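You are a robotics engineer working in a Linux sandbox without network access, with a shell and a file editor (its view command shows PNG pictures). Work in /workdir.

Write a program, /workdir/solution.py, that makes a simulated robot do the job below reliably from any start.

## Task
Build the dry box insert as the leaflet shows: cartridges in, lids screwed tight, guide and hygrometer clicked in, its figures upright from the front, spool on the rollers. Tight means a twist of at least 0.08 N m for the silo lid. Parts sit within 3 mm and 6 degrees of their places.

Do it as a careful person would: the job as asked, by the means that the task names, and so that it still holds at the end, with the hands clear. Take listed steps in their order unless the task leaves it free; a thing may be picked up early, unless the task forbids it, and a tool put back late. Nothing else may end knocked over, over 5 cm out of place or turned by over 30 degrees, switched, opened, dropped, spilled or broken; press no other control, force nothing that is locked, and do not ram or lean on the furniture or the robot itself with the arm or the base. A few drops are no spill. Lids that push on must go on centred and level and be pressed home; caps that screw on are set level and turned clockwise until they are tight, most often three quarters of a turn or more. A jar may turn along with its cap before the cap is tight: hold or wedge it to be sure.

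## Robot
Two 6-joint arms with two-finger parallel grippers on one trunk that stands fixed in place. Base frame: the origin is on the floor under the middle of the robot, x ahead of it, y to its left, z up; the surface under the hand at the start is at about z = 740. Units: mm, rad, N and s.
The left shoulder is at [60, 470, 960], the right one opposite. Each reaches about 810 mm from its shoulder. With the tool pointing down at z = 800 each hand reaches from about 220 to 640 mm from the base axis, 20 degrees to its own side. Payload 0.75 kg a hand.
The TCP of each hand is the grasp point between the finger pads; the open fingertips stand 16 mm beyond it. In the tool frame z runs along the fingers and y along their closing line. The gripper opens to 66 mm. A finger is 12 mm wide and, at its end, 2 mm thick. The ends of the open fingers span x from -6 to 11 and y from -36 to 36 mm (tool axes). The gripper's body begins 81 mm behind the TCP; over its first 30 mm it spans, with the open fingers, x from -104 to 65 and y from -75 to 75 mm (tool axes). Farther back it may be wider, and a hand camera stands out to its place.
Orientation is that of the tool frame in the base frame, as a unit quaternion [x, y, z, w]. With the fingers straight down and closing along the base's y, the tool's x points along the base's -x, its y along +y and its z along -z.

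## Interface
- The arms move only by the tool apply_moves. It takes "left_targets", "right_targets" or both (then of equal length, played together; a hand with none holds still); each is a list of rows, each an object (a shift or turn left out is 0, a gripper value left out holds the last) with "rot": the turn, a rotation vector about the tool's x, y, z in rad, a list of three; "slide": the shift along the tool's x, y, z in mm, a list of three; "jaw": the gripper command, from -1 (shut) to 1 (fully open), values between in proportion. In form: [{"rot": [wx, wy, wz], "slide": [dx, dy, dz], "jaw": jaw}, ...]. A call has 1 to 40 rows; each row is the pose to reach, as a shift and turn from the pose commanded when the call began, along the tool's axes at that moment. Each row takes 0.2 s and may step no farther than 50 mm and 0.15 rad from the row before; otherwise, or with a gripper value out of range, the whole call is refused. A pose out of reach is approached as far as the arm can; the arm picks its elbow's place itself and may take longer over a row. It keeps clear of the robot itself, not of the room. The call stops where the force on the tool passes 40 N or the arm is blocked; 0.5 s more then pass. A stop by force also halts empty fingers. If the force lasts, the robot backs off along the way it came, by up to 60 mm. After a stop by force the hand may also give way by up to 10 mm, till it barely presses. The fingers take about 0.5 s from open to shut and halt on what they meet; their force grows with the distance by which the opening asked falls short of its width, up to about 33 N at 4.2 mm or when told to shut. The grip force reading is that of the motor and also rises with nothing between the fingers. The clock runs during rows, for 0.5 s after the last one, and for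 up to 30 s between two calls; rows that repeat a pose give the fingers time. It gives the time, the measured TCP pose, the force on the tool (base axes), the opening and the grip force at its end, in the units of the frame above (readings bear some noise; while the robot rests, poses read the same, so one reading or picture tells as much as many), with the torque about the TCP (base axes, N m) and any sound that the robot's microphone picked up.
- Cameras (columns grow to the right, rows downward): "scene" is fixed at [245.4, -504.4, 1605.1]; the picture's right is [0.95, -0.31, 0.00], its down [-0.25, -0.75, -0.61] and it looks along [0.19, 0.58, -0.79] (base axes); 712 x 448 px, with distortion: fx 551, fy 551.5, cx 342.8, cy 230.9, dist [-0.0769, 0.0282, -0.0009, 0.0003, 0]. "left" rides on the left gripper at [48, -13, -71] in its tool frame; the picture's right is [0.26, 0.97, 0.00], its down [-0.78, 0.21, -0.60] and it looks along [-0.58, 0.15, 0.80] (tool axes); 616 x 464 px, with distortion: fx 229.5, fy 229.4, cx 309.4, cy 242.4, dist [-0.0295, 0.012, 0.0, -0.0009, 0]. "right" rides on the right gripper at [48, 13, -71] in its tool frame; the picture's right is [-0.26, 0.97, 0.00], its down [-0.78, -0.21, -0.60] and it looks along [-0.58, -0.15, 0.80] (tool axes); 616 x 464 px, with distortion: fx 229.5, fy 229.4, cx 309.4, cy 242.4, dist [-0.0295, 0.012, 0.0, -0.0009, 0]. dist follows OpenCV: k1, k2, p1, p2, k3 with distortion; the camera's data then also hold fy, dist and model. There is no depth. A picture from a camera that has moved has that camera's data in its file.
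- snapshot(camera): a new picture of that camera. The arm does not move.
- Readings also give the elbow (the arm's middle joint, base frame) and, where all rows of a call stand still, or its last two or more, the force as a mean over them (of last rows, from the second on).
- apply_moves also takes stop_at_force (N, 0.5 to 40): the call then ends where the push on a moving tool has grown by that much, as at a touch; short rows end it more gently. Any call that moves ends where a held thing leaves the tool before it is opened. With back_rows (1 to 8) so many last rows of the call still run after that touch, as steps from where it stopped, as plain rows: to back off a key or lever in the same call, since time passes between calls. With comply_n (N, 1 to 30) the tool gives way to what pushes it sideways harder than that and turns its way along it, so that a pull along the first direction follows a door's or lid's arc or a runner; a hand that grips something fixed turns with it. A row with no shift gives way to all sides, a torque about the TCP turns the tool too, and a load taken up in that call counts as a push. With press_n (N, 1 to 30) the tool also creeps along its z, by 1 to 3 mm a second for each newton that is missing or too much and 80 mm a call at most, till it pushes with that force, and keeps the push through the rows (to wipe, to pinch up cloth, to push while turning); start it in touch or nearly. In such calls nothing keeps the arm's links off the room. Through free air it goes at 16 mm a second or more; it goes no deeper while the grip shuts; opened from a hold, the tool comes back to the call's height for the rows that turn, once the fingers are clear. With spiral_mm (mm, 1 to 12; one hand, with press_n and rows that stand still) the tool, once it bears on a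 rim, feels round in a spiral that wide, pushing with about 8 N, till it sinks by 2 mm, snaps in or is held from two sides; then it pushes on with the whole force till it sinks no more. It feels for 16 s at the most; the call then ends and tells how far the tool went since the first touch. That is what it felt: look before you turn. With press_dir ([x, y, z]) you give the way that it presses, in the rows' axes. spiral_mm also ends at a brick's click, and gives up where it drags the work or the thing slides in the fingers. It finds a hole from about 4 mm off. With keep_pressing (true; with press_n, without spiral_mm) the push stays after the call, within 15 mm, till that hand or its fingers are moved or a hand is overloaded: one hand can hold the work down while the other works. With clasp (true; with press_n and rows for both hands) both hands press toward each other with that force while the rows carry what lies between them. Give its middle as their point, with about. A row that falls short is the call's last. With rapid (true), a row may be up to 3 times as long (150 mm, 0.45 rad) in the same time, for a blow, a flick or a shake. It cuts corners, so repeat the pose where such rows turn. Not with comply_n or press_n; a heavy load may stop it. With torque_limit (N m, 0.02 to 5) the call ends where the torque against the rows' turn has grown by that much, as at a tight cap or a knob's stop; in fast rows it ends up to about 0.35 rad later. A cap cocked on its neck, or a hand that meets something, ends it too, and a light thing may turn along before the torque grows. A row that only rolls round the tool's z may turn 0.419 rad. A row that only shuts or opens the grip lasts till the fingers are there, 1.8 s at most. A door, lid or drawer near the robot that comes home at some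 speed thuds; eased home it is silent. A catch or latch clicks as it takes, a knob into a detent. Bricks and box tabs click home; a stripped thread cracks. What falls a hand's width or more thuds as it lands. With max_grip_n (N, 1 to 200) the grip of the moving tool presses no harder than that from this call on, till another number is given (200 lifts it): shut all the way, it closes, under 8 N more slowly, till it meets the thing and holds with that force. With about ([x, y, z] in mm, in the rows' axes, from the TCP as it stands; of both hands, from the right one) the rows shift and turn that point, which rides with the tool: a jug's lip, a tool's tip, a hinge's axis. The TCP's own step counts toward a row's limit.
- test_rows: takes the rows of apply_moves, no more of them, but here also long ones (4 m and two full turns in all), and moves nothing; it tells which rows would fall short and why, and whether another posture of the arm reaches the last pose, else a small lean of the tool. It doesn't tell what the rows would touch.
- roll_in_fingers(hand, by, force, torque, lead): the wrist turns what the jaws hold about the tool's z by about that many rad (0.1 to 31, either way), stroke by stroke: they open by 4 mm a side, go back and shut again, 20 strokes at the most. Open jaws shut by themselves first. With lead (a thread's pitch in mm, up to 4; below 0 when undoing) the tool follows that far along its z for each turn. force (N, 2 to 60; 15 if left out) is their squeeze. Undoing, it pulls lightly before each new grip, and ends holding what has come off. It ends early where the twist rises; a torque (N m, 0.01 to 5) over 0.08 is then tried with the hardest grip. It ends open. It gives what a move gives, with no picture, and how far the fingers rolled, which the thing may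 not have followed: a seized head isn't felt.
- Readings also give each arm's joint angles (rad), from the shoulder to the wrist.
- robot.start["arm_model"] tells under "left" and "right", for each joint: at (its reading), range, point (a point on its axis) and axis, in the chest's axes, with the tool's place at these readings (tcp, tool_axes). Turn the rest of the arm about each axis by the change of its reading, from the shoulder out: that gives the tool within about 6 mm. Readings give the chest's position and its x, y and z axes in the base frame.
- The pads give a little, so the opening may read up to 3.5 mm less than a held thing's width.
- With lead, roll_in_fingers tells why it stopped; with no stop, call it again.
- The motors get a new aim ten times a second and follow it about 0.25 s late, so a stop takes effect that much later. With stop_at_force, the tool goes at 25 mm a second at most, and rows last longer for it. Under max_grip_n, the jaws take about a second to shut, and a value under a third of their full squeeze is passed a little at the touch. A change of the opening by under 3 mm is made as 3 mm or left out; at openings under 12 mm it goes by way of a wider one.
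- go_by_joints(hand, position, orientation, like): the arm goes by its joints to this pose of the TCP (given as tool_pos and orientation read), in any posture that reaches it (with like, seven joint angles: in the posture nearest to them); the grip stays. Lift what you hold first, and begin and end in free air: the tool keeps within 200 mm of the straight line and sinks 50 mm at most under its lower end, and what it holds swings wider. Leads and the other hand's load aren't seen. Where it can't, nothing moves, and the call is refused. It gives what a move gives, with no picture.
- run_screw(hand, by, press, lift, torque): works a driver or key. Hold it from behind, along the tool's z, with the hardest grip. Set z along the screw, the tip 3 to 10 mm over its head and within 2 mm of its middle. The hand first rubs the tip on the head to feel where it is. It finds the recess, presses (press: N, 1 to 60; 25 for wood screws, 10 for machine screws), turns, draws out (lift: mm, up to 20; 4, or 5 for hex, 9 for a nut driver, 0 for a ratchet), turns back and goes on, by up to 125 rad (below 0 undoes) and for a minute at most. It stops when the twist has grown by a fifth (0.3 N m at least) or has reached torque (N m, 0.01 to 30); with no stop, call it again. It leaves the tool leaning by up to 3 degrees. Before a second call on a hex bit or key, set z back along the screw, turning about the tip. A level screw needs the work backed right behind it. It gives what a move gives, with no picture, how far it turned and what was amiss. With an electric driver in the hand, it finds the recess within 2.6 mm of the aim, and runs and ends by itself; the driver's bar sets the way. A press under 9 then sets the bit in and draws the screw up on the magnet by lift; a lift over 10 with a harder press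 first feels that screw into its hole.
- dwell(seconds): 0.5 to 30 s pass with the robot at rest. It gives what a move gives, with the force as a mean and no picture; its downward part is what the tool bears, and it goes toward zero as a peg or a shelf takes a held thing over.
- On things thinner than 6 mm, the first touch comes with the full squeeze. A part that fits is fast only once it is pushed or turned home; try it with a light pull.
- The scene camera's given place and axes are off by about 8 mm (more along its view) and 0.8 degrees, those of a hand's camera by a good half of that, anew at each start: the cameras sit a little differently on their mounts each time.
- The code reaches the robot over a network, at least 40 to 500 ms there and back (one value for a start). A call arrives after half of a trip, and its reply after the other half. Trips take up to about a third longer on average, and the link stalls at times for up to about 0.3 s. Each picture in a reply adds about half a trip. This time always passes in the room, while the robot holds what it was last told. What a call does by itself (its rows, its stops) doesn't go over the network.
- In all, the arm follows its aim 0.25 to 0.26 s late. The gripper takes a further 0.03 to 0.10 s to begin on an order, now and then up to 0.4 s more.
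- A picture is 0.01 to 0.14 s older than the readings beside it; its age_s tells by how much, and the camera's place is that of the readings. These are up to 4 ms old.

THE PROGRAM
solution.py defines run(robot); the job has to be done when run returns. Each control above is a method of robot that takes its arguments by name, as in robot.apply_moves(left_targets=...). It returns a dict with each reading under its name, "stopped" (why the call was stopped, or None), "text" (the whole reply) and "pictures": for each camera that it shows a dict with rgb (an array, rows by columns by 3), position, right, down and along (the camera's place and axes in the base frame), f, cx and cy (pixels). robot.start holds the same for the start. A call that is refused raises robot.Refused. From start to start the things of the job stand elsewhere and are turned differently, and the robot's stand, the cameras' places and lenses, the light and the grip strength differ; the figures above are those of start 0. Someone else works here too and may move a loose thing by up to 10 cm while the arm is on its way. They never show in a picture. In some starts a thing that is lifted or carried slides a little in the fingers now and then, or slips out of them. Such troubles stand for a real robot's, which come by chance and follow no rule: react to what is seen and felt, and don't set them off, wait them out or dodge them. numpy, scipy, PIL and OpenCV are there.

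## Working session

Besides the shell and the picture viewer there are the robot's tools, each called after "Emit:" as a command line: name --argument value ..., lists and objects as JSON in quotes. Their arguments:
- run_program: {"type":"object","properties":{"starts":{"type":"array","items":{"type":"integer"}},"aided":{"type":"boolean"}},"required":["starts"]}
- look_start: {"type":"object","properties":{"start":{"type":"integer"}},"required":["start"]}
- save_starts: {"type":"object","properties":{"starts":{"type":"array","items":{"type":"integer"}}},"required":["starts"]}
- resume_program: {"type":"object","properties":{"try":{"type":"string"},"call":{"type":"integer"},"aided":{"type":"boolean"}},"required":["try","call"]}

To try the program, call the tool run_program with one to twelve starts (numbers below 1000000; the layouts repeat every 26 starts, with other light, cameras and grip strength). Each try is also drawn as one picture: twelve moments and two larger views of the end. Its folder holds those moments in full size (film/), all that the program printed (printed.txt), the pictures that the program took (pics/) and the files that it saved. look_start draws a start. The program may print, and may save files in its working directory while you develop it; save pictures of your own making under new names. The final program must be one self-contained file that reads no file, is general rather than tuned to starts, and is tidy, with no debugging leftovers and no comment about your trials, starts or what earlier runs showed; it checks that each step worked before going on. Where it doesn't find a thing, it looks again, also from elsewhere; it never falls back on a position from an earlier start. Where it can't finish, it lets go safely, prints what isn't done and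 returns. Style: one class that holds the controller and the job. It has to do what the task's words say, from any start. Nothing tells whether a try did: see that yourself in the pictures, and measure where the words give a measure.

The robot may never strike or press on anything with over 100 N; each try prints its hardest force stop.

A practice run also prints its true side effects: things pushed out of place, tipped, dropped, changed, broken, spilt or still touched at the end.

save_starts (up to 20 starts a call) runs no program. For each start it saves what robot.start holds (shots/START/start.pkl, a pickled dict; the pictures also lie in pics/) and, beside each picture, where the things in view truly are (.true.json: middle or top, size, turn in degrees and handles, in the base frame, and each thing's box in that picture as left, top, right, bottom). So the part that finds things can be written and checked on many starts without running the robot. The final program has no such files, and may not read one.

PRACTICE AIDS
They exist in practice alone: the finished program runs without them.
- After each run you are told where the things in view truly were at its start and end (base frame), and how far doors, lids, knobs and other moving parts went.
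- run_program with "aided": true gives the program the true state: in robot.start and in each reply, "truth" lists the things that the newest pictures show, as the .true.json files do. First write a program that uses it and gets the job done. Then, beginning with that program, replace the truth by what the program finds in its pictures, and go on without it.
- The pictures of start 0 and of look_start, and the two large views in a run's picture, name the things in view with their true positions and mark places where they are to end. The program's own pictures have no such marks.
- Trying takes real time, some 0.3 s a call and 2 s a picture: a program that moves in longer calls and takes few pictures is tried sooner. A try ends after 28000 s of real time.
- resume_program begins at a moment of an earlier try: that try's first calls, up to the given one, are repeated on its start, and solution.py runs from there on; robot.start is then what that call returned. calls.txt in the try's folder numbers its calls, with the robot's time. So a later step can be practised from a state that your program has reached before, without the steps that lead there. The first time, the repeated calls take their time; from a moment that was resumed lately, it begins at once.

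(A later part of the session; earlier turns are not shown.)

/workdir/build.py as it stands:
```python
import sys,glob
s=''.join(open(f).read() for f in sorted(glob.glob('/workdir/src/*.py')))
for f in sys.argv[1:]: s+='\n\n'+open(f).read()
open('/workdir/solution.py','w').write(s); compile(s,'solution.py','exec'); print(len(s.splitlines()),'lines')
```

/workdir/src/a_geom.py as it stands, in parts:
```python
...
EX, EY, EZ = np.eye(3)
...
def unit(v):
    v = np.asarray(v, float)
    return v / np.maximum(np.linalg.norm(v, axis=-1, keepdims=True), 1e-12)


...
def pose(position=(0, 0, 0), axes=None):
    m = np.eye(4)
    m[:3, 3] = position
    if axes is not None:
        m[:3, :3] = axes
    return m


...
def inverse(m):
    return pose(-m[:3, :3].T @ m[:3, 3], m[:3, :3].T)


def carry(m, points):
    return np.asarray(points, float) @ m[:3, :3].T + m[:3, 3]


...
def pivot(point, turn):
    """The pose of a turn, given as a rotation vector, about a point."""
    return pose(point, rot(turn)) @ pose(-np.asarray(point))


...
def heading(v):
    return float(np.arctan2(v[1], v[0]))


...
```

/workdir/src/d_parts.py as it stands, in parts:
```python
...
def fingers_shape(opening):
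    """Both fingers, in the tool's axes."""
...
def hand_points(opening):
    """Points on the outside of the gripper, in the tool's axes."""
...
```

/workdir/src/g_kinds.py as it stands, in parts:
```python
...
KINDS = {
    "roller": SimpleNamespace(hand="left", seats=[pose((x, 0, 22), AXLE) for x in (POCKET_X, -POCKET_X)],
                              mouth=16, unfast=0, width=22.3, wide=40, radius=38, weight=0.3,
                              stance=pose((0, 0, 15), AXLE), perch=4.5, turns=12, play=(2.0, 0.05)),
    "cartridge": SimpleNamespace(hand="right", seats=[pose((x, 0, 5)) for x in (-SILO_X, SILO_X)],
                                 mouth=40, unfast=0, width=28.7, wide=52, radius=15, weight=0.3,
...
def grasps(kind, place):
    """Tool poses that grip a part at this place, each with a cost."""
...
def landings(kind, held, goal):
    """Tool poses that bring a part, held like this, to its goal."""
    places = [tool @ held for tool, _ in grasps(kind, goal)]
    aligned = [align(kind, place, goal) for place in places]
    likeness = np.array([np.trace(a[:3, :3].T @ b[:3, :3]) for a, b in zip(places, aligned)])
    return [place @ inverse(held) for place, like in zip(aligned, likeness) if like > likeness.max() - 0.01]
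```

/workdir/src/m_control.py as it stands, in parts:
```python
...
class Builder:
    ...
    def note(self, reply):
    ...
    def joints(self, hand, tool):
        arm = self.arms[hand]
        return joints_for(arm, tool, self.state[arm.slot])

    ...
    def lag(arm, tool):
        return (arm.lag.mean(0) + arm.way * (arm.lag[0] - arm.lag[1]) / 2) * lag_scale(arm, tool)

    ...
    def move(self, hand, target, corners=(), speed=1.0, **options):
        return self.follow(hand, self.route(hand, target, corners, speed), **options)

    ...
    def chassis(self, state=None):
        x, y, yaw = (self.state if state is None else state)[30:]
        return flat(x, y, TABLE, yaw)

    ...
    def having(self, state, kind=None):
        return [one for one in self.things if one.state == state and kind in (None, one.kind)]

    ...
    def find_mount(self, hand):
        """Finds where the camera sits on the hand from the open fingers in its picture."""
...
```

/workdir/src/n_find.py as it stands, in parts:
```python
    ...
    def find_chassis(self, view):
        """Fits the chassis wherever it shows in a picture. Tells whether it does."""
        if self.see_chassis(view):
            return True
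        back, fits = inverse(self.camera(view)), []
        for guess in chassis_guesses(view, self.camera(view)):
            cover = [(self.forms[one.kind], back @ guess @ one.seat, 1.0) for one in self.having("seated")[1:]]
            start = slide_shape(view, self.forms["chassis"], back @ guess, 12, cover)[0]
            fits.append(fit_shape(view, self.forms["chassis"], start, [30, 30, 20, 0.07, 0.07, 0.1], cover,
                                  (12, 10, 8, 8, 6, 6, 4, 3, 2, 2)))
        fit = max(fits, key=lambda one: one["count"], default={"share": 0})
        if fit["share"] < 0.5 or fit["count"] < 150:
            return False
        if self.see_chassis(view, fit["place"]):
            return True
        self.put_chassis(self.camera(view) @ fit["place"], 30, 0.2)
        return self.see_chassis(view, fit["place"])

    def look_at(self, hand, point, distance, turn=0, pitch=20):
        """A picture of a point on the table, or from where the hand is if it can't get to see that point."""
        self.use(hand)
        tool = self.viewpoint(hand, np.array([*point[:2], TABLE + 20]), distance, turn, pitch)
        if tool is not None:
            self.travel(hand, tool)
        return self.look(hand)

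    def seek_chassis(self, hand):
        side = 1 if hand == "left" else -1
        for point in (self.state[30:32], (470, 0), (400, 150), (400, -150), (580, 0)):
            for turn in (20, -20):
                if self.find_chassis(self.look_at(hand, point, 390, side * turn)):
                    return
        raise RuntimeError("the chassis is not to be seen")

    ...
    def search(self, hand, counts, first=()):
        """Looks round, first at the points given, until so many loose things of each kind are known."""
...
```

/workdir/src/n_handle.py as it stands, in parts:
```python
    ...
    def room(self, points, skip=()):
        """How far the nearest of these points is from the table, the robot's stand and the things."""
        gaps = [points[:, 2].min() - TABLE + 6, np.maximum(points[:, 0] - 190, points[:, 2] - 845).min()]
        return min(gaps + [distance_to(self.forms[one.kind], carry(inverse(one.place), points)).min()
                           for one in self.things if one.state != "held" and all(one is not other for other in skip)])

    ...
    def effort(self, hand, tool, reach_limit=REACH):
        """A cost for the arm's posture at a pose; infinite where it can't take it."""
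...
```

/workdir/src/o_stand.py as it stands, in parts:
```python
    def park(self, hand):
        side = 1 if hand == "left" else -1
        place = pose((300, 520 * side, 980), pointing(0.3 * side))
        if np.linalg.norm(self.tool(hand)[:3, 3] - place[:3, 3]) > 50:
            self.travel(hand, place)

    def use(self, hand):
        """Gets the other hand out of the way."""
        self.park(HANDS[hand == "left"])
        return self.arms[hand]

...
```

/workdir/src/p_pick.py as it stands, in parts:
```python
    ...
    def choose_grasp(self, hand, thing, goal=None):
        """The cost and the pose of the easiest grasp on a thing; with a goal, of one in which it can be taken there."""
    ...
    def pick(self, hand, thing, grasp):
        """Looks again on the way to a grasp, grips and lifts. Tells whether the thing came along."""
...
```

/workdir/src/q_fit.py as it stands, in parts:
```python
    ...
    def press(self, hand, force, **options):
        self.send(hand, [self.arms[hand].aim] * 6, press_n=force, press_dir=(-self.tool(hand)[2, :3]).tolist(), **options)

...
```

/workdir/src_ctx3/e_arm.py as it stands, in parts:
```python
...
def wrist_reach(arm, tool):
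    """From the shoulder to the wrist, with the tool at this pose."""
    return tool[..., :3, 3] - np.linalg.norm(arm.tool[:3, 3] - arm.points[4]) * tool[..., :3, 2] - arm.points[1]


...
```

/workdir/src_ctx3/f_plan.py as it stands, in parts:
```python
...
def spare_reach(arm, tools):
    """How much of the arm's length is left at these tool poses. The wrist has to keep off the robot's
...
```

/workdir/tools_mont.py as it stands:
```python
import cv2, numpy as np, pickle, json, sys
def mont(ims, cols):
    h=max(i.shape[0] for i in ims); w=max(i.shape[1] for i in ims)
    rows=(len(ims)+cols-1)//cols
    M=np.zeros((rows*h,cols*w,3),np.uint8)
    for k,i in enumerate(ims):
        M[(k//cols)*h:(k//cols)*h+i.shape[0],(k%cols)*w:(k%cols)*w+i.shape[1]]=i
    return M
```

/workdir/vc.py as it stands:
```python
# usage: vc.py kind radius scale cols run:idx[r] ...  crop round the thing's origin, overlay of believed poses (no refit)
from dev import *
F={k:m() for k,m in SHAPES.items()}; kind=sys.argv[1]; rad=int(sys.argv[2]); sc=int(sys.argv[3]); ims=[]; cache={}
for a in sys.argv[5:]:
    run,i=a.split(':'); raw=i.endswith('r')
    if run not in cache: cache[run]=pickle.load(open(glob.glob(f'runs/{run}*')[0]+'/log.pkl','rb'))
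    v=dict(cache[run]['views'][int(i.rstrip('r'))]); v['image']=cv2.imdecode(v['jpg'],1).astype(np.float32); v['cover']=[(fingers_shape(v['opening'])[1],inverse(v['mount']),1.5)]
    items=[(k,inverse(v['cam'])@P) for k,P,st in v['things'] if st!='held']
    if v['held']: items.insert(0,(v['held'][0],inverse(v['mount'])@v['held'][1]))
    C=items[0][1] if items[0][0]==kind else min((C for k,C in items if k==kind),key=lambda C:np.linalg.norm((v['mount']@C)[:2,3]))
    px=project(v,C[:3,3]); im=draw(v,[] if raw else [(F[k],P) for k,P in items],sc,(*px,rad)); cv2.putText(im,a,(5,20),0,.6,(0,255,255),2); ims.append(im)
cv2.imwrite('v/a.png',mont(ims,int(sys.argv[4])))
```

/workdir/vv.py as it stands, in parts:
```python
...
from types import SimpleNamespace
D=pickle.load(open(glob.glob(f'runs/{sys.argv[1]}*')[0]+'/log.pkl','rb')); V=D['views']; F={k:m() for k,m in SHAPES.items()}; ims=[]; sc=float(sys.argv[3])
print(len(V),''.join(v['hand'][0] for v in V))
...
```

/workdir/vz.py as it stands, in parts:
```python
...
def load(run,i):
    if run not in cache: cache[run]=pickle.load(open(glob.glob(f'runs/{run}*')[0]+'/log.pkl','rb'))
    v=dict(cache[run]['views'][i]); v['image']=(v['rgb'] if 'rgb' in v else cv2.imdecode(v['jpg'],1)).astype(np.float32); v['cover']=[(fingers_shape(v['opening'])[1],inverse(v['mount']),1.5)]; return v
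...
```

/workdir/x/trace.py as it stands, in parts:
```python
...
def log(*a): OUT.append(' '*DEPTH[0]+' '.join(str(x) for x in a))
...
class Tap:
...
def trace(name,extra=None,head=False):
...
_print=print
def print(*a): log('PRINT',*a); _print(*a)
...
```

Emit:
run_program --starts '[2,16,21,11,0,10]' --aided true

```text
start 2: the program ran to its end; ended at 1287 s after 880 calls; force stops 0; side effects: none; picture: runs/019_start2/film.png
truly, at the start (base frame, mm): insert chassis middle [436.0, -102.0, 762.0], turned -96.0 degrees; spool roller middle [456.0, 213.0, 760.0], turned -33.0 degrees; spool roller middle [426.0, 167.0, 760.0], turned -33.0 degrees; desiccant cartridge middle [607.0, -178.0, 767.0], turned 163.0 degrees; desiccant cartridge middle [453.0, -361.0, 767.0], turned -25.0 degrees; sample spool middle [715.0, 94.0, 815.0], turned -102.0 degrees; silo lid middle [674.0, -225.0, 754.0], turned -124.0 degrees; silo lid middle [553.0, -416.0, 754.0], turned -48.0 degrees; hygrometer middle [680.0, -357.0, 750.0], turned -28.0 degrees; filament guide middle [484.0, 257.0, 785.0], turned -123.0 degrees; roller rest middle [452.0, 208.0, 750.0], turned -123.0 degrees; spool chock middle [715.0, 94.0, 752.0], turned -102.0 degrees
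truly, at the end (base frame, mm): insert chassis middle [348.0, -51.0, 762.0], turned -40.0 degrees; spool roller middle [349.0, -17.0, 762.0], turned -130.0 degrees; spool roller middle [411.0, -68.0, 762.0], turned -130.0 degrees; sample spool middle [496.0, 426.0, 810.0], turned -17.0 degrees; silo lid middle [456.0, -106.0, 790.0], turned -126.0 degrees; silo lid middle [304.0, 21.0, 790.0], turned 125.0 degrees; hygrometer middle [336.0, -95.0, 755.0], turned -39.0 degrees; filament guide middle [268.0, 51.0, 786.0], turned 140.0 degrees; roller rest middle [451.0, 209.0, 750.0], turned -123.0 degrees
Setback: the spool doesn't come into the fingers.
Setback: the spool doesn't come into the fingers.
Setback: the spool doesn't come into the fingers.
Setback: the spool doesn't come into the fingers.
Setback: it found no way there; nothing moved.
The hands are not clear: it found no way there; nothing moved.
Not done: spool.

start 16: the program ran to its end; ended at 608 s after 324 calls; force stops 0; side effects: none; picture: runs/019_start16/film.png
truly, at the start (base frame, mm): insert chassis middle [527.0, -140.0, 762.0], turned 180.0 degrees; spool roller middle [350.0, 160.0, 760.0], turned 40.0 degrees; spool roller middle [385.0, 118.0, 760.0], turned 40.0 degrees; desiccant cartridge middle [417.0, -249.0, 767.0], turned -74.0 degrees; desiccant cartridge middle [470.0, -264.0, 767.0], turned -71.0 degrees; sample spool middle [698.0, 121.0, 815.0], turned -118.0 degrees; silo lid middle [547.0, -261.0, 754.0], turned -95.0 degrees; silo lid middle [482.0, -349.0, 754.0], turned -153.0 degrees; hygrometer middle [695.0, -266.0, 750.0], turned -74.0 degrees; filament guide middle [317.0, 200.0, 785.0], turned -50.0 degrees; roller rest middle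 [354.0, 156.0, 750.0], turned -50.0 degrees
truly, at the end (base frame, mm): insert chassis middle [341.0, -48.0, 762.0], turned -33.0 degrees; spool roller middle [337.0, -13.0, 762.0], turned 57.0 degrees; spool roller middle [405.0, -57.0, 762.0], turned 57.0 degrees; sample spool middle [370.0, -36.0, 832.0], turned 147.0 degrees; silo lid middle [454.0, -88.0, 790.0], turned -171.0 degrees; silo lid middle [288.0, 19.0, 790.0], turned 12.0 degrees; filament guide middle [248.0, 44.0, 786.0], turned -33.0 degrees; roller rest middle [353.0, 157.0, 750.0], turned -51.0 degrees
The insert is built.

start 21: the program ran to its end; ended at 1665 s after 878 calls; force stops 0; side effects: none; picture: runs/019_start21/film.png
truly, at the start (base frame, mm): insert chassis middle [360.0, -64.0, 762.0], turned 19.0 degrees; spool roller middle [536.0, 227.0, 760.0], turned -2.0 degrees; spool roller middle [531.0, 151.0, 757.0], turned -78.0 degrees; desiccant cartridge middle [620.0, -170.0, 767.0], turned -93.0 degrees; desiccant cartridge middle [371.0, -261.0, 767.0], turned -48.0 degrees; sample spool middle [673.0, 118.0, 815.0], turned -68.0 degrees; silo lid middle [464.0, -277.0, 754.0], turned 104.0 degrees; silo lid middle [609.0, -436.0, 754.0], turned -83.0 degrees; hygrometer middle [692.0, -231.0, 750.0], turned 55.0 degrees; filament guide middle [538.0, 279.0, 785.0], turned -92.0 degrees; roller rest middle [536.0, 221.0, 750.0], turned -92.0 degrees; spool chock middle [673.0, 118.0, 752.0], turned -68.0 degrees
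truly, at the end (base frame, mm): insert chassis middle [354.0, -21.0, 762.0], turned -36.0 degrees; spool roller middle [352.0, 13.0, 762.0], turned 54.0 degrees; spool roller middle [417.0, -33.0, 762.0], turned -126.0 degrees; sample spool middle [613.0, 496.0, 762.0], turned 2.0 degrees; silo lid middle [465.0, -68.0, 790.0], turned 10.0 degrees; silo lid middle [304.0, 47.0, 790.0], turned 91.0 degrees; hygrometer middle [345.0, -65.0, 755.0], turned -36.0 degrees; filament guide middle [266.0, 75.0, 786.0], turned -36.0 degrees; roller rest middle [535.0, 222.0, 750.0], turned -91.0 degrees
Setback: no spool is to be had.
Setback: no spool is to be had.
Setback: no spool is to be had.
Setback: no spool is to be had.
Setback: no spool is to be had.
Not done: spool.

start 11: the program ran to its end; ended at 580 s after 297 calls; force stops 0; side effects: none; picture: runs/019_start11/film.png
truly, at the start (base frame, mm): insert chassis middle [536.0, 28.0, 762.0], turned -167.0 degrees; spool roller middle [420.0, 265.0, 760.0], turned 13.0 degrees; spool roller middle [432.0, 211.0, 760.0], turned 13.0 degrees; desiccant cartridge middle [477.0, -111.0, 767.0], turned -58.0 degrees; desiccant cartridge middle [373.0, -139.0, 767.0], turned -81.0 degrees; sample spool middle [616.0, 279.0, 815.0], turned -101.0 degrees; silo lid middle [472.0, -201.0, 754.0], turned -95.0 degrees; silo lid middle [528.0, -298.0, 754.0], turned -59.0 degrees; hygrometer middle [698.0, -214.0, 750.0], turned 47.0 degrees; filament guide middle [409.0, 316.0, 785.0], turned -77.0 degrees; roller rest middle [421.0, 259.0, 750.0], turned -77.0 degrees
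truly, at the end (base frame, mm): insert chassis middle [335.0, -26.0, 762.0], turned -42.0 degrees; spool roller middle [337.0, 8.0, 762.0], turned -132.0 degrees; spool roller middle [397.0, -46.0, 762.0], turned -132.0 degrees; sample spool middle [367.0, -19.0, 832.0], turned 138.0 degrees; silo lid middle [294.0, 48.0, 790.0], turned 44.0 degrees; hygrometer middle [321.0, -69.0, 755.0], turned -42.0 degrees; filament guide middle [259.0, 79.0, 786.0], turned -43.0 degrees; roller rest middle [420.0, 261.0, 750.0], turned -77.0 degrees
The insert is built.

start 0: the program ran to its end; ended at 609 s after 303 calls; force stops 0; side effects: none; picture: runs/019_start0/film.png
truly, at the start (base frame, mm): insert chassis middle [383.0, -19.0, 762.0], turned 171.0 degrees; spool roller middle [487.0, 314.0, 760.0], turned -3.0 degrees; spool roller middle [487.0, 246.0, 759.0], turned 135.0 degrees; desiccant cartridge middle [605.0, -23.0, 767.0], turned 155.0 degrees; desiccant cartridge middle [373.0, -190.0, 767.0], turned -77.0 degrees; sample spool middle [617.0, 385.0, 815.0], turned -112.0 degrees; silo lid middle [506.0, -173.0, 754.0], turned -112.0 degrees; silo lid middle [622.0, -282.0, 754.0], turned -86.0 degrees; hygrometer middle [653.0, -200.0, 750.0], turned -33.0 degrees; filament guide middle [490.0, 366.0, 785.0], turned -93.0 degrees; roller rest middle [487.0, 308.0, 750.0], turned -93.0 degrees
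truly, at the end (base frame, mm): insert chassis middle [331.0, -34.0, 762.0], turned -44.0 degrees; spool roller middle [333.0, 1.0, 762.0], turned -134.0 degrees; spool roller middle [392.0, -55.0, 762.0], turned 46.0 degrees; sample spool middle [363.0, -27.0, 832.0], turned 136.0 degrees; silo lid middle [291.0, 41.0, 790.0], turned 22.0 degrees; silo lid middle [435.0, -96.0, 790.0], turned -74.0 degrees; hygrometer middle [316.0, -76.0, 755.0], turned -44.0 degrees; filament guide middle [257.0, 73.0, 786.0], turned -43.0 degrees; roller rest middle [486.0, 309.0, 750.0], turned -93.0 degrees; spool chock middle [616.0, 385.0, 752.0], turned -112.0 degrees
The insert is built.

start 10: the program ran to its end; ended at 687 s after 344 calls; force stops 0; side effects: none; picture: runs/019_start10/film.png
truly, at the start (base frame, mm): insert chassis middle [528.0, -32.0, 762.0], turned -8.0 degrees; spool roller middle [411.0, 173.0, 760.0], turned 17.0 degrees; spool roller middle [440.0, 123.0, 760.0], turned 19.0 degrees; desiccant cartridge middle [489.0, -287.0, 767.0], turned -117.0 degrees; desiccant cartridge middle [415.0, -302.0, 767.0], turned -111.0 degrees; sample spool middle [624.0, 230.0, 815.0], turned -123.0 degrees; silo lid middle [638.0, -314.0, 754.0], turned -102.0 degrees; silo lid middle [691.0, -391.0, 754.0], turned -62.0 degrees; hygrometer middle [599.0, -235.0, 750.0], turned -61.0 degrees; filament guide middle [396.0, 223.0, 785.0], turned -73.0 degrees; roller rest middle [412.0, 168.0, 750.0], turned -73.0 degrees
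truly, at the end (base frame, mm): insert chassis middle [357.0, -31.0, 762.0], turned -38.0 degrees; spool roller middle [355.0, 3.0, 762.0], turned -128.0 degrees; spool roller middle [420.0, -46.0, 762.0], turned -128.0 degrees; sample spool middle [386.0, -24.0, 832.0], turned 142.0 degrees; silo lid middle [309.0, 39.0, 790.0], turned 151.0 degrees; silo lid middle [466.0, -82.0, 790.0], turned -33.0 degrees; filament guide middle [272.0, 68.0, 786.0], turned -38.0 degrees; roller rest middle [411.0, 170.0, 750.0], turned -73.0 degrees
The insert is built.
```

```bash
cd /workdir
cat > ts.py <<'E'
# usage: ts.py runprefix  -> the notable lines of each trace
import sys,glob,re
for d in sorted(glob.glob(f'runs/{sys.argv[1]}*')):
    try: L=open(d+'/trace.txt').read().splitlines()
    except OSError: continue
    print('==',d[5:],' '.join(re.sub(r'\s+',' ',l[4:].replace('TRUE','')) for l in L if l.startswith('END')))
    step=''; n=0
    for l in L:
        s=re.sub(r'\s+',' ',l.strip())
        if s.startswith('BUILD'): step=s.split()[1][:4]
        if (('-> False' in s and not (s.startswith('see_chassis') and not step)) or s.startswith(('PRINT S','PRINT N','PRINT The h','HEAVE','SET_DOWN','LOSE','Trace')) or (s.startswith('press') and ' 10 ' in s)
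            or (s.startswith('SAID') and 'snap' not in s and 'torque grew' not in s) or (s.startswith('DRAG') and step)):
            n+=1
            if n<=int((sys.argv+[14])[2]): print('  ',step,s[:150])
E
python3 ts.py 019
```

```text
== 019_start0 roller [-41.4 -0.4 22. ] y-90 t21 [40. 0.3 22. ] y90 t8 cartridge  lid [-99.4 -0.8 36. ] y66 t0 [99.4 0.6 36. ] y-30 t0 hygrometer [ -0.1 -67.6 5. ] y0 t0 guide [-146.1 -1.4 5. ] y1 t0 spool [-0.3 0.3 92. ] y90 t90
   lid SET_DOWN right #183 t367
   guid lower left [-146. 0. 5.] 5 -> False [-0.2 -0.7 11. ] F[-1. 1. 11.]
   guid press left 10 -> None [-146. -1. 6.] F[-0. 1. 9.]
== 019_start10 roller [-41. -1.4 22. ] y-90 t22 [40.4 -0. 22. ] y-90 t23 cartridge  lid [-99.4 -1.4 36. ] y-171 t0 [98.8 -0.1 36. ] y5 t0 hygrometer [ -0.1 -68.4 5. ] y0 t0 guide [-146.4 -1.3 5. ] y0 t0 spool [ 0. -3.6 92. ] y90 t90
   roll see_chassis v34 -> False 0.49/148 [0. 0. 0.]
   roll see_chassis v37 -> False 0.49/152 [0. 0. 0.]
   roll see_chassis v40 -> False 0.50/152 [0. 0. 0.]
   lid SET_DOWN right #160 t298
   lid SET_DOWN right #214 t439
== 019_start11 roller [-39.8 -0.4 22. ] y-90 t22 [41. -0.4 22. ] y-90 t8 cartridge  lid [-98.5 0.6 36. ] y86 t0 [99.7 -1.3 36. ] y-94 t0 hygrometer [ -0.1 -68.3 5. ] y0 t0 guide [-145.2 0.2 5. ] y-1 t0 spool [ 0.6 -0.4 92. ] y90 t90
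   lid DRAG left [-96. -1. 44.] 37 .. #128 t226
== 019_start16 roller [-40.9 0.2 22. ] y90 t37 [40.1 0.3 22. ] y90 t21 cartridge  lid [98.1 1. 36. ] y-138 t0 [-99.4 0.3 36. ] y45 t0 hygrometer [ -0.4 -67.7 5. ] y-1 t0 guide [-146.6 -0.5 5. ] y-0 t0 spool [-0.7 -1.1 92. ] y90 t90
   cart see v34 cartridge@[ 418. -253. 740.] -> False 0.03/3 TRUTH [470.0, -264.0, 767.0] tilt 0
   cart LOSE right cartridge@[ 418. -253. 740.] #96 t170
   cart lose -> False
   cart pick -> False open 51.5 pitch 0
   lid tighten -> False roll -1.52 F[-8. -7. 8.]
   lid tighten -> False roll -0.72 F[-1. -2. 10.]
   hygr lower right [ 0. -68. 5.] 1 -> False [2.1 1.6 6.3] F[-7. -7. 13.]
   hygr SAID the right tool went since the first touch: [-1.3, -2.3, -4.8]
   hygr press right 10 -> None [ 1. -68. 7.] F[-2. -2. 10.]
   guid lower left [-146. 0. 5.] 5 -> False [ 1.5 -1.2 11.9] F[-0. -1. 19.]
   guid press left 10 -> None [-145. -2. 6.] F[-0. 1. 10.]
== 019_start2 roller [-39.6 -0.3 22. ] y-90 t23 [40.7 0.5 22. ] y-90 t7 cartridge  lid [99.6 0.3 36. ] y-86 t0 [-98.5 -0.1 36. ] y165 t0 hygrometer [ 0.6 -68.4 5. ] y1 t0 guide [-145.3 -0.3 5. ] y180 t0 spool 
   cart lower right [99. 0. 5.] 33 -> False [ 0.7 1.3 37.9] F[ 0. -2. 9.]
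   cart SAID the right tool went since the first touch: [-0.3, -0.3, -36.5] | stopped in row 6 (right hand): it sank and bears again, or is held from two side
   cart press right 10 -> None [98. 2. 6.] F[ 1. -1. 6.]
   lid SET_DOWN right #186 t356
   lid tighten -> False roll -0.34 F[-2. -2. 8.]
   lid tighten -> False roll 0.99 F[-4. -5. 7.]
   hygr see v69 hygrometer@[ 690. -356. 738.] -> False 0.05/7 TRUTH [633.0, -414.0, 750.0] tilt 0
   hygr LOSE right hygrometer@[ 690. -356. 738.] #264 t507
   hygr lose -> False
   hygr pick -> False open 61.1 pitch 20
   guid see v78 guide@[481. 248. 744.] -> False 0.33/12 TRUTH [484.0, 257.0, 785.0] tilt 0
   guid LOSE left guide@[481. 248. 744.] #298 t558
   guid lose -> False
   guid pick -> False open 39.6 pitch 10
== 019_start21 roller [-40.1 -0.7 22. ] y90 t23 [39.5 0.3 22. ] y-90 t23 cartridge  lid [98.9 0.2 36. ] y46 t0 [-98.9 -1.4 36. ] y127 t0 hygrometer [ 0.1 -67.9 5. ] y0 t0 guide [-146.1 -1.1 5. ] y0 t0 spool 
   lid tighten -> False roll -1.08 F[-8. -7. 8.]
   lid tighten -> False roll -0.40 F[ 2. 2. 11.]
   guid lower left [-146. 0. 5.] 5 -> False [ 0. -1.5 11. ] F[-1. 3. 12.]
   guid press left 10 -> None [-148. -1. 6.] F[-0. 2. 10.]
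   spoo SET_DOWN left #295 t540
   spoo SAID left hand out of reach, approached as far as the arm can: row 2 (row 2: joint 2 at its end (1 is at the shoulder); short by 10.0 mm and 0.0 rad)
   spoo SAID left hand out of reach, approached as far as the arm can: row 19 (row 19: joint 4 at its end (1 is at the shoulder); short by 1.0 mm and 0.07 rad
   spoo see v79 spool@[618. 436. 810.] -> False 0.15/49 TRUTH [613.0, 467.0, 813.0] tilt 65
   spoo LOSE left spool@[618. 436. 810.] #305 t555
   spoo SAID left hand out of reach, approached as far as the arm can: row 3 (row 3: joint 5 at its end (1 is at the shoulder); short by 7.0 mm and 0.052 rad)
   spoo SAID left hand out of reach, approached as far as the arm can: row 1 (row 1: joint 6 at its end (1 is at the shoulder); short by 2.0 mm and 0.07 rad)
   spoo lose -> False
   spoo pick -> False open 62.1 pitch 90
   spoo PRINT Setback: no spool is to be had.
```

```bash
cd /workdir && for n in 2 21; do awk '/BUILD spool/{f=1} f' runs/019_start$n/trace.txt | cut -c1-190 | head -48; echo; done; awk '/BUILD spool/{f=1} f' runs/019_start10/trace.txt | cut -c1-190 | head -24
```

```text
BUILD spool [ 0.  0. 92.]  #318 t595
 STAND_CHASSIS   #318 t595
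  DRAG right [ 40. -34.  30.] 32 ..  #318 t595
   see_chassis v86 -> True 0.75/270 [ 0.5  0.2 -0. ]
   see_chassis v87 -> True 0.80/192 [-0.2 -0.1 -0. ]
   see_chassis v88 -> True 0.74/270 [ 0.8  1.  -0. ]
  drag  -> None  [383.5 -40.3 -47.7]
 PICK left spool@[714.  82. 815.] [712.  85. 861.]  #331 t615
  see v89 spool@[714.  82. 815.] -> True 0.92/195 
  see v90 spool@[723.  97. 816.] -> True 0.92/183 
  see v91 spool@[722.  98. 815.] 2.00 0.03 -> True 0.78/116 
  FAR left [ -3.6   0.9 -30.3] at [718.  99. 892.]
  HEAVE left [718.  99. 892.]  #343 t634
   FAR left [ -3.4   1.5 -35.6] at [575.  34. 892.]
 pick  -> True  open 40.9 pitch 90
 SET_DOWN left  #346 t642
  see_load v92 -> True 0.75/108 [-1.6 44.9 11.5] tilt 7.5
 PICK left spool@[604. 377. 810.] [601. 374. 856.]  #351 t653
  see v93 spool@[604. 377. 810.] -> True 1.00/219 
  see v94 spool@[593. 380. 810.] -> True 0.94/187 
  see v95 spool@[593. 380. 810.] 2.00 0.03 -> True 0.80/111 
 pick  -> True  open 40.6 pitch 90
 SET_DOWN left  #360 t663
  see_load v96 -> True 0.82/114 [-1.1 45.2  6.9] tilt 2.3
  SAID left hand out of reach, approached as far as the arm can: row 5 (row 5: joint 2, 5 at its end (1 is at the shoulder); short by 8.0 mm and 0.017 rad)
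 PICK left spool@[588. 389. 810.] [584. 387. 856.]  #365 t669
  see v97 spool@[588. 389. 810.] -> True 1.00/218 
  see v98 spool@[592. 389. 810.] -> True 0.93/185 
  see v99 spool@[591. 388. 810.] 2.00 0.03 -> True 0.82/109 
 pick  -> True  open 40.9 pitch 90
 SET_DOWN left  #375 t679
  see_load v100 -> True 0.79/89 [ 1.  46.   3.8] tilt 4.0
 PICK left spool@[590. 388. 810.] [586. 385. 856.]  #380 t684
  see v101 spool@[590. 388. 810.] -> True 1.00/215 
  see v102 spool@[587. 391. 810.] -> True 0.95/189 
  see v103 spool@[587. 390. 810.] 2.00 0.03 -> True 0.80/108 
 pick  -> True  open 40.6 pitch 90
 SET_DOWN left  #389 t694
  see_load v104 -> True 0.80/101 [ 0.3 45.9  6.3] tilt 2.2
  SAID left hand out of reach, approached as far as the arm can: row 4 (row 4: joint 2, 5 at its end (1 is at the shoulder); short by 10.0 mm and 0.017 rad)
  FAR left [ 4.8 13.5 -2.9] at [566. 319. 855.]
 PICK left spool@[589. 390. 810.] [585. 387. 856.]  #394 t699
  see v105 spool@[589. 390. 810.] -> True 1.00/199 
 pick  -> False  open 62.4 pitch 90
 PICK left spool@[569. 396. 810.] [566. 393. 856.]  #398 t702
  see v106 spool@[569. 396. 810.] -> True 1.00/216 
  see v107 spool@[569. 396. 810.] -> True 0.96/192 
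  see v108 spool@[569. 395. 810.] 2.00 0.03 -> True 0.81/112 

BUILD spool [ 0.  0. 92.]  #283 t523
 PICK left spool@[676. 121. 815.] [672. 123. 861.]  #283 t523
  see v75 spool@[676. 121. 815.] -> True 0.92/203 
  see v76 spool@[673. 119. 817.] -> True 0.84/168 
  see v77 spool@[673. 119. 817.] 2.00 0.03 -> True 0.75/114 
  FAR left [ 2.   4.9 -5. ] at [667. 116. 893.]
 pick  -> True  open 42.3 pitch 90
 SET_DOWN left  #295 t540
  see_load v78 -> True 0.77/102 [-1.9 45.3  8.4] tilt 12.6
  SAID left hand out of reach, approached as far as the arm can: row 2 (row 2: joint 2 at its end (1 is at the shoulder); short by 10.0 mm and 0.0 rad)
  FAR left [ 9.8 55.6 -5. ] at [603. 362. 855.]
 PICK left spool@[618. 436. 810.] [615. 439. 856.]  #300 t548
  SAID left hand out of reach, approached as far as the arm can: row 19 (row 19: joint 4 at its end (1 is at the shoulder); short by 1.0 mm and 0.07 rad)
  FAR left [ 17.8 -49.9  22.2] at [592. 521. 856.]
  see v79 spool@[618. 436. 810.] -> False 0.15/49  TRUTH [613.0, 467.0, 813.0] tilt 65
  LOSE left spool@[618. 436. 810.]  #305 t555
   SAID left hand out of reach, approached as far as the arm can: row 3 (row 3: joint 5 at its end (1 is at the shoulder); short by 7.0 mm and 0.052 rad)
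   SAID left hand out of reach, approached as far as the arm can: row 1 (row 1: joint 6 at its end (1 is at the shoulder); short by 2.0 mm and 0.07 rad)
   FAR left [-18.6  11.1 -12.9] at [610. 469. 980.]
   survey v80 -> None 0.16/57 
   survey v81 -> None 0.23/85 
   survey v82 -> None 0.21/72 
   survey v83 -> None 0.18/54 
   survey v84 -> None 0.23/77 
   survey v85 -> None  
   survey v86 -> None 0.26/99 
   survey v87 -> None 0.15/30 
   survey v88 -> None 0.17/63 
   survey v89 -> None 0.27/68 
   survey v90 -> None 0.23/77 
   survey v91 -> None 0.10/33 
   survey v92 -> None 0.27/100 
   survey v93 -> None 0.20/44 
   survey v94 -> None 0.18/70 
   survey v95 -> None 0.25/93 
   survey v96 -> None  
   survey v97 -> None 0.20/72 
   survey v98 -> None 0.28/84 
   survey v99 -> None 0.21/69 
   survey v100 -> None 0.21/69 
   survey v101 -> None 0.20/77 
   survey v102 -> None  
   survey v103 -> None 0.22/81 
   survey v104 -> None 0.31/119 
  lose  -> False  
 pick  -> False  open 62.1 pitch 90
 survey v105 -> None 0.27/103 
 survey v106 -> None 0.19/65 

BUILD spool [ 0.  0. 92.]  #313 t634
 PICK left spool@[629. 235. 815.] [624. 234. 861.]  #313 t634
  see v94 spool@[629. 235. 815.] -> True 0.89/168 
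  see v95 spool@[627. 230. 817.] -> True 0.91/136 
  see v96 spool@[627. 230. 818.] 2.00 0.03 -> True 0.81/91 
 pick  -> True  open 41.0 pitch 90
 LAY_SPOOL left [ 0.  0. 92.]  #325 t652
  see_load v97 -> True 0.82/74 [  1.1 -45.6   3.6] tilt 0.2
  see_chassis v98 -> True 0.64/224 [-0.4  0.4  0.1]
  see v98 spool@[388. -21. 859.] -> True 0.83/291 [ -0.   2. 116.]
  lower left [ 0.  0. 92.] 12 -> True  [ 0.   0.5 10.3] F[-6.  6.  0.]
  see_chassis v99 -> True 0.66/232 [-0.1  0.  -0. ]
  see v99 spool@[388. -20. 842.] -> True 0.80/284 [ -1.   0. 102.]
  lower left [ 0.  0. 92.] 4 -> True  [-0.6  0.4  2.2] F[-9.  7.  1.]
  see_chassis v100 -> True 0.67/232 [-0.1 -0.  -0. ]
  see v100 spool@[387. -20. 834.] -> True 0.78/282 [-0. -0. 94.]
  lower left [ 0.  0. 92.] -1 -> True  [-0.3  0.6 -1. ] F[-8.  7.  7.]
 lay_spool  -> spool@[387. -20. 831.]  
 SITS right spool@[387. -20. 831.] [ 0.  0. 92.] 0  #336 t672
  see_chassis v101 -> True 0.68/234 [ 0. -0.  0.]
  see v101 spool@[388. -20. 832.] 3 0.10 (3 0.04) -> True 0.88/308 [-1. -3. 91.]
 sits  -> True   TRUE[ 0.  -3.6 92. ] y90 t90
PRINT The insert is built.
END roller  TRUE[-41.   -1.4  22. ] y-90 t22 TRUE[40.4 -0.  22. ] y-90 t23
```

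```bash
cd /workdir && cat > t_b.py <<'E'
from dev import *
src=''.join(open(f).read() for f in sorted(glob.glob('src/*.py'))); exec(src)
def builder(run,i):
    """Builder as it was at view i of a logged run"""
    path=glob.glob(f'runs/{run}')[0]; n=int(path.split('start')[-1]); D=pickle.load(open(path+'/log.pkl','rb'))
    b=Builder(SimpleNamespace(start=pickle.load(open(f'shots/{n%26}/start.pkl','rb')))); b.arms=D['arms']; b.state=D['state'].copy(); v=D['views'][i]
    b.state[30:]=*v['chassis'][:2,3],heading(v['chassis'][:3,0]); b.arms[v['hand']].joints=v['joints']
    b.things=[SimpleNamespace(kind=k,place=P,state=st,seat=inverse(v['chassis'])@P) for k,P,st in v['things']]; b.body=b.things[0]
    b.steps=b.steps[len(b.having('seated'))-1:]
    return b,D
def view(D,i):
    v=dict(D['views'][i]); v['image']=cv2.imdecode(v['jpg'],1).astype(np.float32); v['cover']=[(fingers_shape(v['opening'])[1],inverse(v['mount']),1.5)]; return v
E
cat > t_s.py <<'E'
from t_b import *
for run,i in (('019_start2',89),('019_start21',75),('019_start10',94)):
    b,D=builder(run,i); a=b.arms['left']; sp=b.having('loose','spool')[0]; print(run,b.state[30:]); a.joints=a.joints*[1,1,1,0,1,1]
    if run.endswith('t2'): print(a.limits)
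    for tool,c in grasps('spool',sp.place):
        e=b.effort('left',tool)
        if e<np.inf:
            print(' grasp %.1f %.1f'%(c,e),b.joints('left',tool))
            for L in landings('spool',inverse(tool)@sp.place,b.chassis()@KINDS['spool'].seats[0]):
                r=np.linalg.norm(wrist_reach(a,L))
                if r<620: print('     land r %.0f e %.1f spare %.0f room %.0f'%(r,b.effort('left',L),spare_reach(a,L),b.room(carry(L,hand_points(52)),[sp])),b.joints('left',L))
b,D=builder('019_start2',89)
for m in D['moves']:
    if 338<m['call']<350: print(m['call'],m['tool'][:3,3],m['err'],m['force'],m['joints'],(m['joints']-m['aim'])*1000)
b,D=builder('019_start16',80)
for m in D['moves'][-14:-6]: print(m['call'],m['tool'][:3,3],m['err'],m['force'],m['joints'],(m['joints']-m['aim'])*1000)
E
python3 t_s.py
```

```text
019_start2 [383.51 -40.28  -0.83]
[[-3.05 -1.82  0.03 -3.05 -1.83 -3.05]
 [ 3.05  1.22  3.11  3.05  2.2   3.05]]
 grasp 16.8 1.3 [ 0.58  1.19  0.92  0.03 -0.55  1.48]
     land r 572 e inf spare 20 room -23 [ 0.7   1.36  0.86 -1.56 -1.48 -0.66]
 grasp 16.8 1.7 [ 0.59  1.2   0.92  0.06 -0.55 -1.68]
     land r 578 e inf spare 14 room -23 [ 0.7   1.39  0.8  -1.57 -1.48  2.52]
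019_start21 [382.93 -10.15  -0.62]
 grasp 16.8 1.6 [ 0.72  1.18  0.95  1.14 -0.98  0.74]
     land r 605 e inf spare -28 room 32 [ 0.63  1.42  0.4  -1.62 -1.84  2.93]
     land r 514 e 2.1 spare 78 room -23 [ 0.63  1.17  1.31 -1.32 -1.4  -0.89]
 grasp 16.8 4.6 [ 0.73  1.2   0.91  1.16 -0.97 -2.43]
     land r 599 e inf spare -29 room 32 [ 0.62  1.38  0.48 -1.63 -1.83 -0.25]
     land r 520 e 4.3 spare 72 room -23 [ 0.63  1.19  1.27 -1.32 -1.4   2.27]
019_start10 [387.8  -21.03  -0.66]
 grasp 0.0 1.8 [ 0.29  0.84  1.76 -0.29 -1.05  1.83]
     land r 569 e 6.5 spare 18 room 34 [ 0.62  1.17  0.9  -1.55 -1.6   2.73]
     land r 583 e inf spare 9 room -23 [ 0.62  1.41  0.74 -1.55 -1.59 -0.49]
 grasp 0.0 0.9 [ 0.3   0.83  1.77 -0.27 -1.05 -1.32]
     land r 589 e inf spare 3 room -23 [ 0.62  1.44  0.67 -1.55 -1.6   2.7 ]
     land r 563 e 2.5 spare 18 room 34 [ 0.62  1.15  0.96 -1.55 -1.6  -0.44]
 grasp 8.4 2.2 [ 0.22  0.86  1.71 -0.52 -1.07  1.95]
     land r 596 e inf spare -8 room 33 [ 0.62  1.34  0.56 -1.59 -1.73  2.91]
     land r 557 e inf spare 35 room -23 [ 0.62  1.29  1.01 -1.46 -1.49 -0.64]
 grasp 8.4 1.0 [ 0.24  0.85  1.73 -0.5  -1.07 -1.2 ]
     land r 590 e inf spare -9 room 33 [ 0.62  1.29  0.66 -1.6  -1.72 -0.28]
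     land r 562 e inf spare 30 room -23 [ 0.62  1.32  0.96 -1.46 -1.49  2.53]
 grasp 8.4 1.5 [ 0.35  0.83  1.79 -0.05 -1.05  1.71]
     land r 610 e inf spare -18 room -23 [ 0.62  1.57  0.4  -1.6  -1.72 -0.3 ]
     land r 541 e 5.6 spare 47 room 33 [ 0.62  1.07  1.13 -1.47 -1.48  2.61]
 grasp 8.4 1.0 [ 0.37  0.83  1.79 -0.03 -1.05 -1.44]
     land r 616 e inf spare -24 room -23 [ 0.62  1.56  0.4  -1.6  -1.72  2.84]
     land r 535 e 2.3 spare 47 room 33 [ 0.62  1.05  1.17 -1.47 -1.48 -0.56]
 grasp 16.8 2.7 [ 0.17  0.88  1.64 -0.74 -1.1   2.08]
     land r 531 e inf spare 61 room -23 [ 0.63  1.21  1.2  -1.34 -1.4  -0.77]
 grasp 16.8 1.1 [ 0.18  0.88  1.66 -0.72 -1.1  -1.07]
     land r 617 e inf spare -34 room 32 [ 0.63  1.41  0.4  -1.61 -1.86 -0.15]
     land r 536 e inf spare 56 room -23 [ 0.63  1.23  1.16 -1.34 -1.39  2.4 ]
 grasp 16.8 1.3 [ 0.42  0.83  1.79  0.19 -1.05  1.59]
     land r 514 e 5.0 spare 76 room 32 [ 0.63  0.99  1.31 -1.36 -1.38  2.49]
 grasp 16.8 1.3 [ 0.43  0.83  1.78  0.21 -1.05 -1.56]
     land r 508 e 2.1 spare 76 room 32 [ 0.63  0.97  1.35 -1.35 -1.38 -0.67]
340 [717.71 101.65 858.49] [-1.85 -0.25 -2.88] [-10.8, 5.3, 5.2] [ 0.55  1.19  0.95  0.   -0.56  1.53] [ 2.66  2.37 25.06 -5.94 -3.37 12.57]
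343 [714.16  99.9  861.48] [ -3.65   0.9  -30.31] [25.9, -17.8, -18.2] [ 0.56  1.16  0.98  0.01 -0.54  1.54] [ 6.97 93.53  7.32 -3.04 -5.52  4.13]
344 [715.55 105.93 891.05] [ 2.83  5.26 -2.32] [-10.4, 6.1, 1.7] [ 0.55  1.16  0.98 -0.01 -0.7   1.55] [-1.02 15.96 19.82  1.81  7.8   1.63]
345 [631.93 -15.47 890.42] [ 0.72  0.46 -2.95] [-8.4, 8.9, 0.9] [ 0.75  1.16  0.98 -0.01 -0.69  1.54] [-3.92 17.16 17.33  2.16  7.47 -2.51]
346 [572.06  35.39 856.16] [ -3.38   1.53 -35.64] [16.2, -14.8, -22.1] [ 0.75  0.94  1.5  -0.02 -0.83  1.57] [  3.03 104.87  -0.81  -0.86  -2.03   2.3 ]
347 [604.09 370.24 879.68] [-0.7  -0.45 -1.32] [-5.9, 4.3, -0.5] [ 0.58  1.    1.26  1.52 -1.57  0.69] [ 3.53  7.   21.61  8.27 10.62  5.75]
349 [602.54 369.2  855.5 ] [-0.23  1.4   0.76] [-8.2, 4.9, 8.2] [ 0.58  1.12  1.03  1.67 -1.65  0.6 ] [-0.22 -1.26 14.04 -4.82 -1.03 -9.43]
295 [257.95  34.31 978.73] [-0.26  0.33 -1.27] [0.3, -1.2, -4.1] [1.11 0.53 1.09 0.07 1.66 0.59] [ 1.2  33.19 21.62  0.82 -8.56 -1.31]
297 [623.11 158.57 859.22] [-1.7   1.26 -1.78] [-5.4, 2.2, 3.2] [ 0.52  0.89  1.64  0.   -0.94 -1.55] [ 1.93  5.49 24.8  -1.93 -4.33 -0.55]
300 [661.58 135.64 863.65] [-0.43  1.02  0.06] [-7.7, 3.5, 3.8] [ 0.52  0.97  1.41 -0.   -0.79 -1.55] [-2.87  0.98 23.7   2.37 -1.57 -0.55]
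302 [697.43 116.12 860.59] [ 0.41  0.16 -3.29] [-8.5, 4.4, 3.8] [ 0.52  1.09  1.15 -0.   -0.65 -1.55] [ 3.54 10.22 14.32  3.42  3.05 -6.55]
305 [699.72 117.11 888.21] [ 1.01  1.22 -5.23] [10.7, -6.3, -9.0] [ 0.51  1.03  1.17  0.01 -0.61 -1.56] [ 1.8  55.37 -0.1  10.46  9.33 -9.84]
306 [372.58 -34.63 907.68] [-0.09  0.9  -0.31] [-9.0, 6.0, 0.4] [ 0.68  1.02  1.11 -1.55 -1.47 -0.52] [ 2.24  7.8  25.35 -8.45  6.84 -5.73]
308 [ 417.73 -103.1   994.83] [-2.   -0.94 -1.29] [-7.7, -6.5, -2.4] [ 0.67  0.48  1.15  0.35  1.42 -1.36] [ -1.15  -0.79  30.47  -4.65 -10.41   8.22]
310 [371.97 -36.27 891.8 ] [-0.46  0.26 -0.7 ] [-8.4, 7.2, 1.4] [ 0.68  1.06  1.09 -1.55 -1.47 -0.55] [ -2.36  10.19  20.23 -16.34   5.3   -1.97]
```

```bash
cd /workdir && cat > x/e9.py <<'E'
class Exp(Dev):
    def heave(s,hand,lifted):
        arm,start=s.arms[hand],s.tool(hand); shoulder,reach=arm.points[1],wrist_reach(arm,start); u=unit(reach*(1,1,0))
        def say(w): _print(w,'r %.0f z %.0f sh %.3f err %.0f'%(np.hypot(*(s.tool(hand)[:2,3]-shoulder[:2])),s.tool(hand)[2,3],arm.joints[1],1000*(arm.joints-arm.aim)[1]),end=' | ')
        say('first'); s.note(s.robot.dwell(seconds=3)); say('dwell')
        tipped=pivot(shoulder+reach,0.16*unit(np.cross(start[:3,2],EZ)))@start; aside=pivot(shoulder,EZ*-0.19)
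        s.move(hand,tipped,speed=.4,free=False); s.move(hand,aside@tipped,speed=.4,free=False)
        for d in range(20,220,20):
            s.move(hand,aside@pose(-d*u)@lifted,speed=.4,free=False); s.note(s.robot.dwell(seconds=1))
            if s.tool(hand)[2,3]>862: break
        say('lifts')
def run(robot):
    b=Exp(Tap(robot))
    try:
        b.use('left'); b.park('left'); b.find_mount('left'); b.seek_chassis('left')
        b.find_chassis(b.look_at('left',b.state[30:32],300,45,20)); b.search('left',{'spool':1},[(620,150)])
        for _ in range(3):
            sp=b.having('loose','spool')[0]
            if b.pick('left',sp,b.choose_grasp('left',sp)[1]): break
        _print('\nlag',b.arms['left'].lag[:,1]*1000,'end z %.0f'%b.tool('left')[2,3])
    finally: open('trace.txt','w').write('\n'.join(OUT)+'\n')
E
python3 build.py x/trace.py x/e9.py; grep -h FAR runs/019_start{0,10,11,16}/trace.txt | head -20; for n in 2 21; do awk '/BUILD spool/{exit} /FAR/' runs/019_start$n/trace.txt; done
```

```text
1815 lines
  FAR right [ 0.9  2.9 12.7] at [295.  41. 865.]
  FAR right [ 1.9  2.4 11.7] at [441. -91. 873.]
 FAR left [ 1.4 -0.8  7.4] at [266.  72. 880.]
  FAR right [-0.9  3.7 12.4] at [309.  38. 873.]
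  FAR right [ 1.2  2.7 12.5] at [465. -85. 870.]
  FAR right [ 1.5  2.7 13.1] at [287.  39. 859.]
  FAR right [ 1.7  1.9 12.6] at [435. -89. 872.]
  FAR right [ 1.2  4.2 11.2] at [292.  15. 872.]
  FAR right [ 2.1  3.5 11.7] at [458. -93. 864.]
 FAR right [-10.    2.1  -6.3] at [342. -97. 842.]
 FAR left [ 1.3 -1.1  6.9] at [257.  39. 816.]
 FAR left [ 1.3 -4.5  9.7] at [257.  38. 882.]
 FAR right [ 2.9  1.5 10.5] at [ 452. -105.  875.]
  FAR right [ 1.8  2.4 11. ] at [309.  34. 866.]
  FAR right [ 2.8  5.  10.1] at [ 432. -122.  804.]
  FAR right [1.8 3.9 9.9] at [ 432. -122.  802.]
  FAR right [ 2.4  2.4 10.6] at [ 432. -120.  873.]
  FAR right [-2.1  1.1 -8.3] at [327. -75. 853.]
 FAR left [ 2.3 -3.6  8.6] at [301.  80. 879.]
  FAR right [ 0.8  4.2 14.3] at [293.  33. 868.]
  FAR right [ 1.6  3.7 12.1] at [461. -69. 804.]
  FAR right [ 1.5  2.6 12.2] at [461. -69. 802.]
  FAR right [ 1.4  2.1 13.6] at [461. -69. 884.]
 FAR left [ 1.6 -2.6  6.9] at [268.  72. 882.]
```

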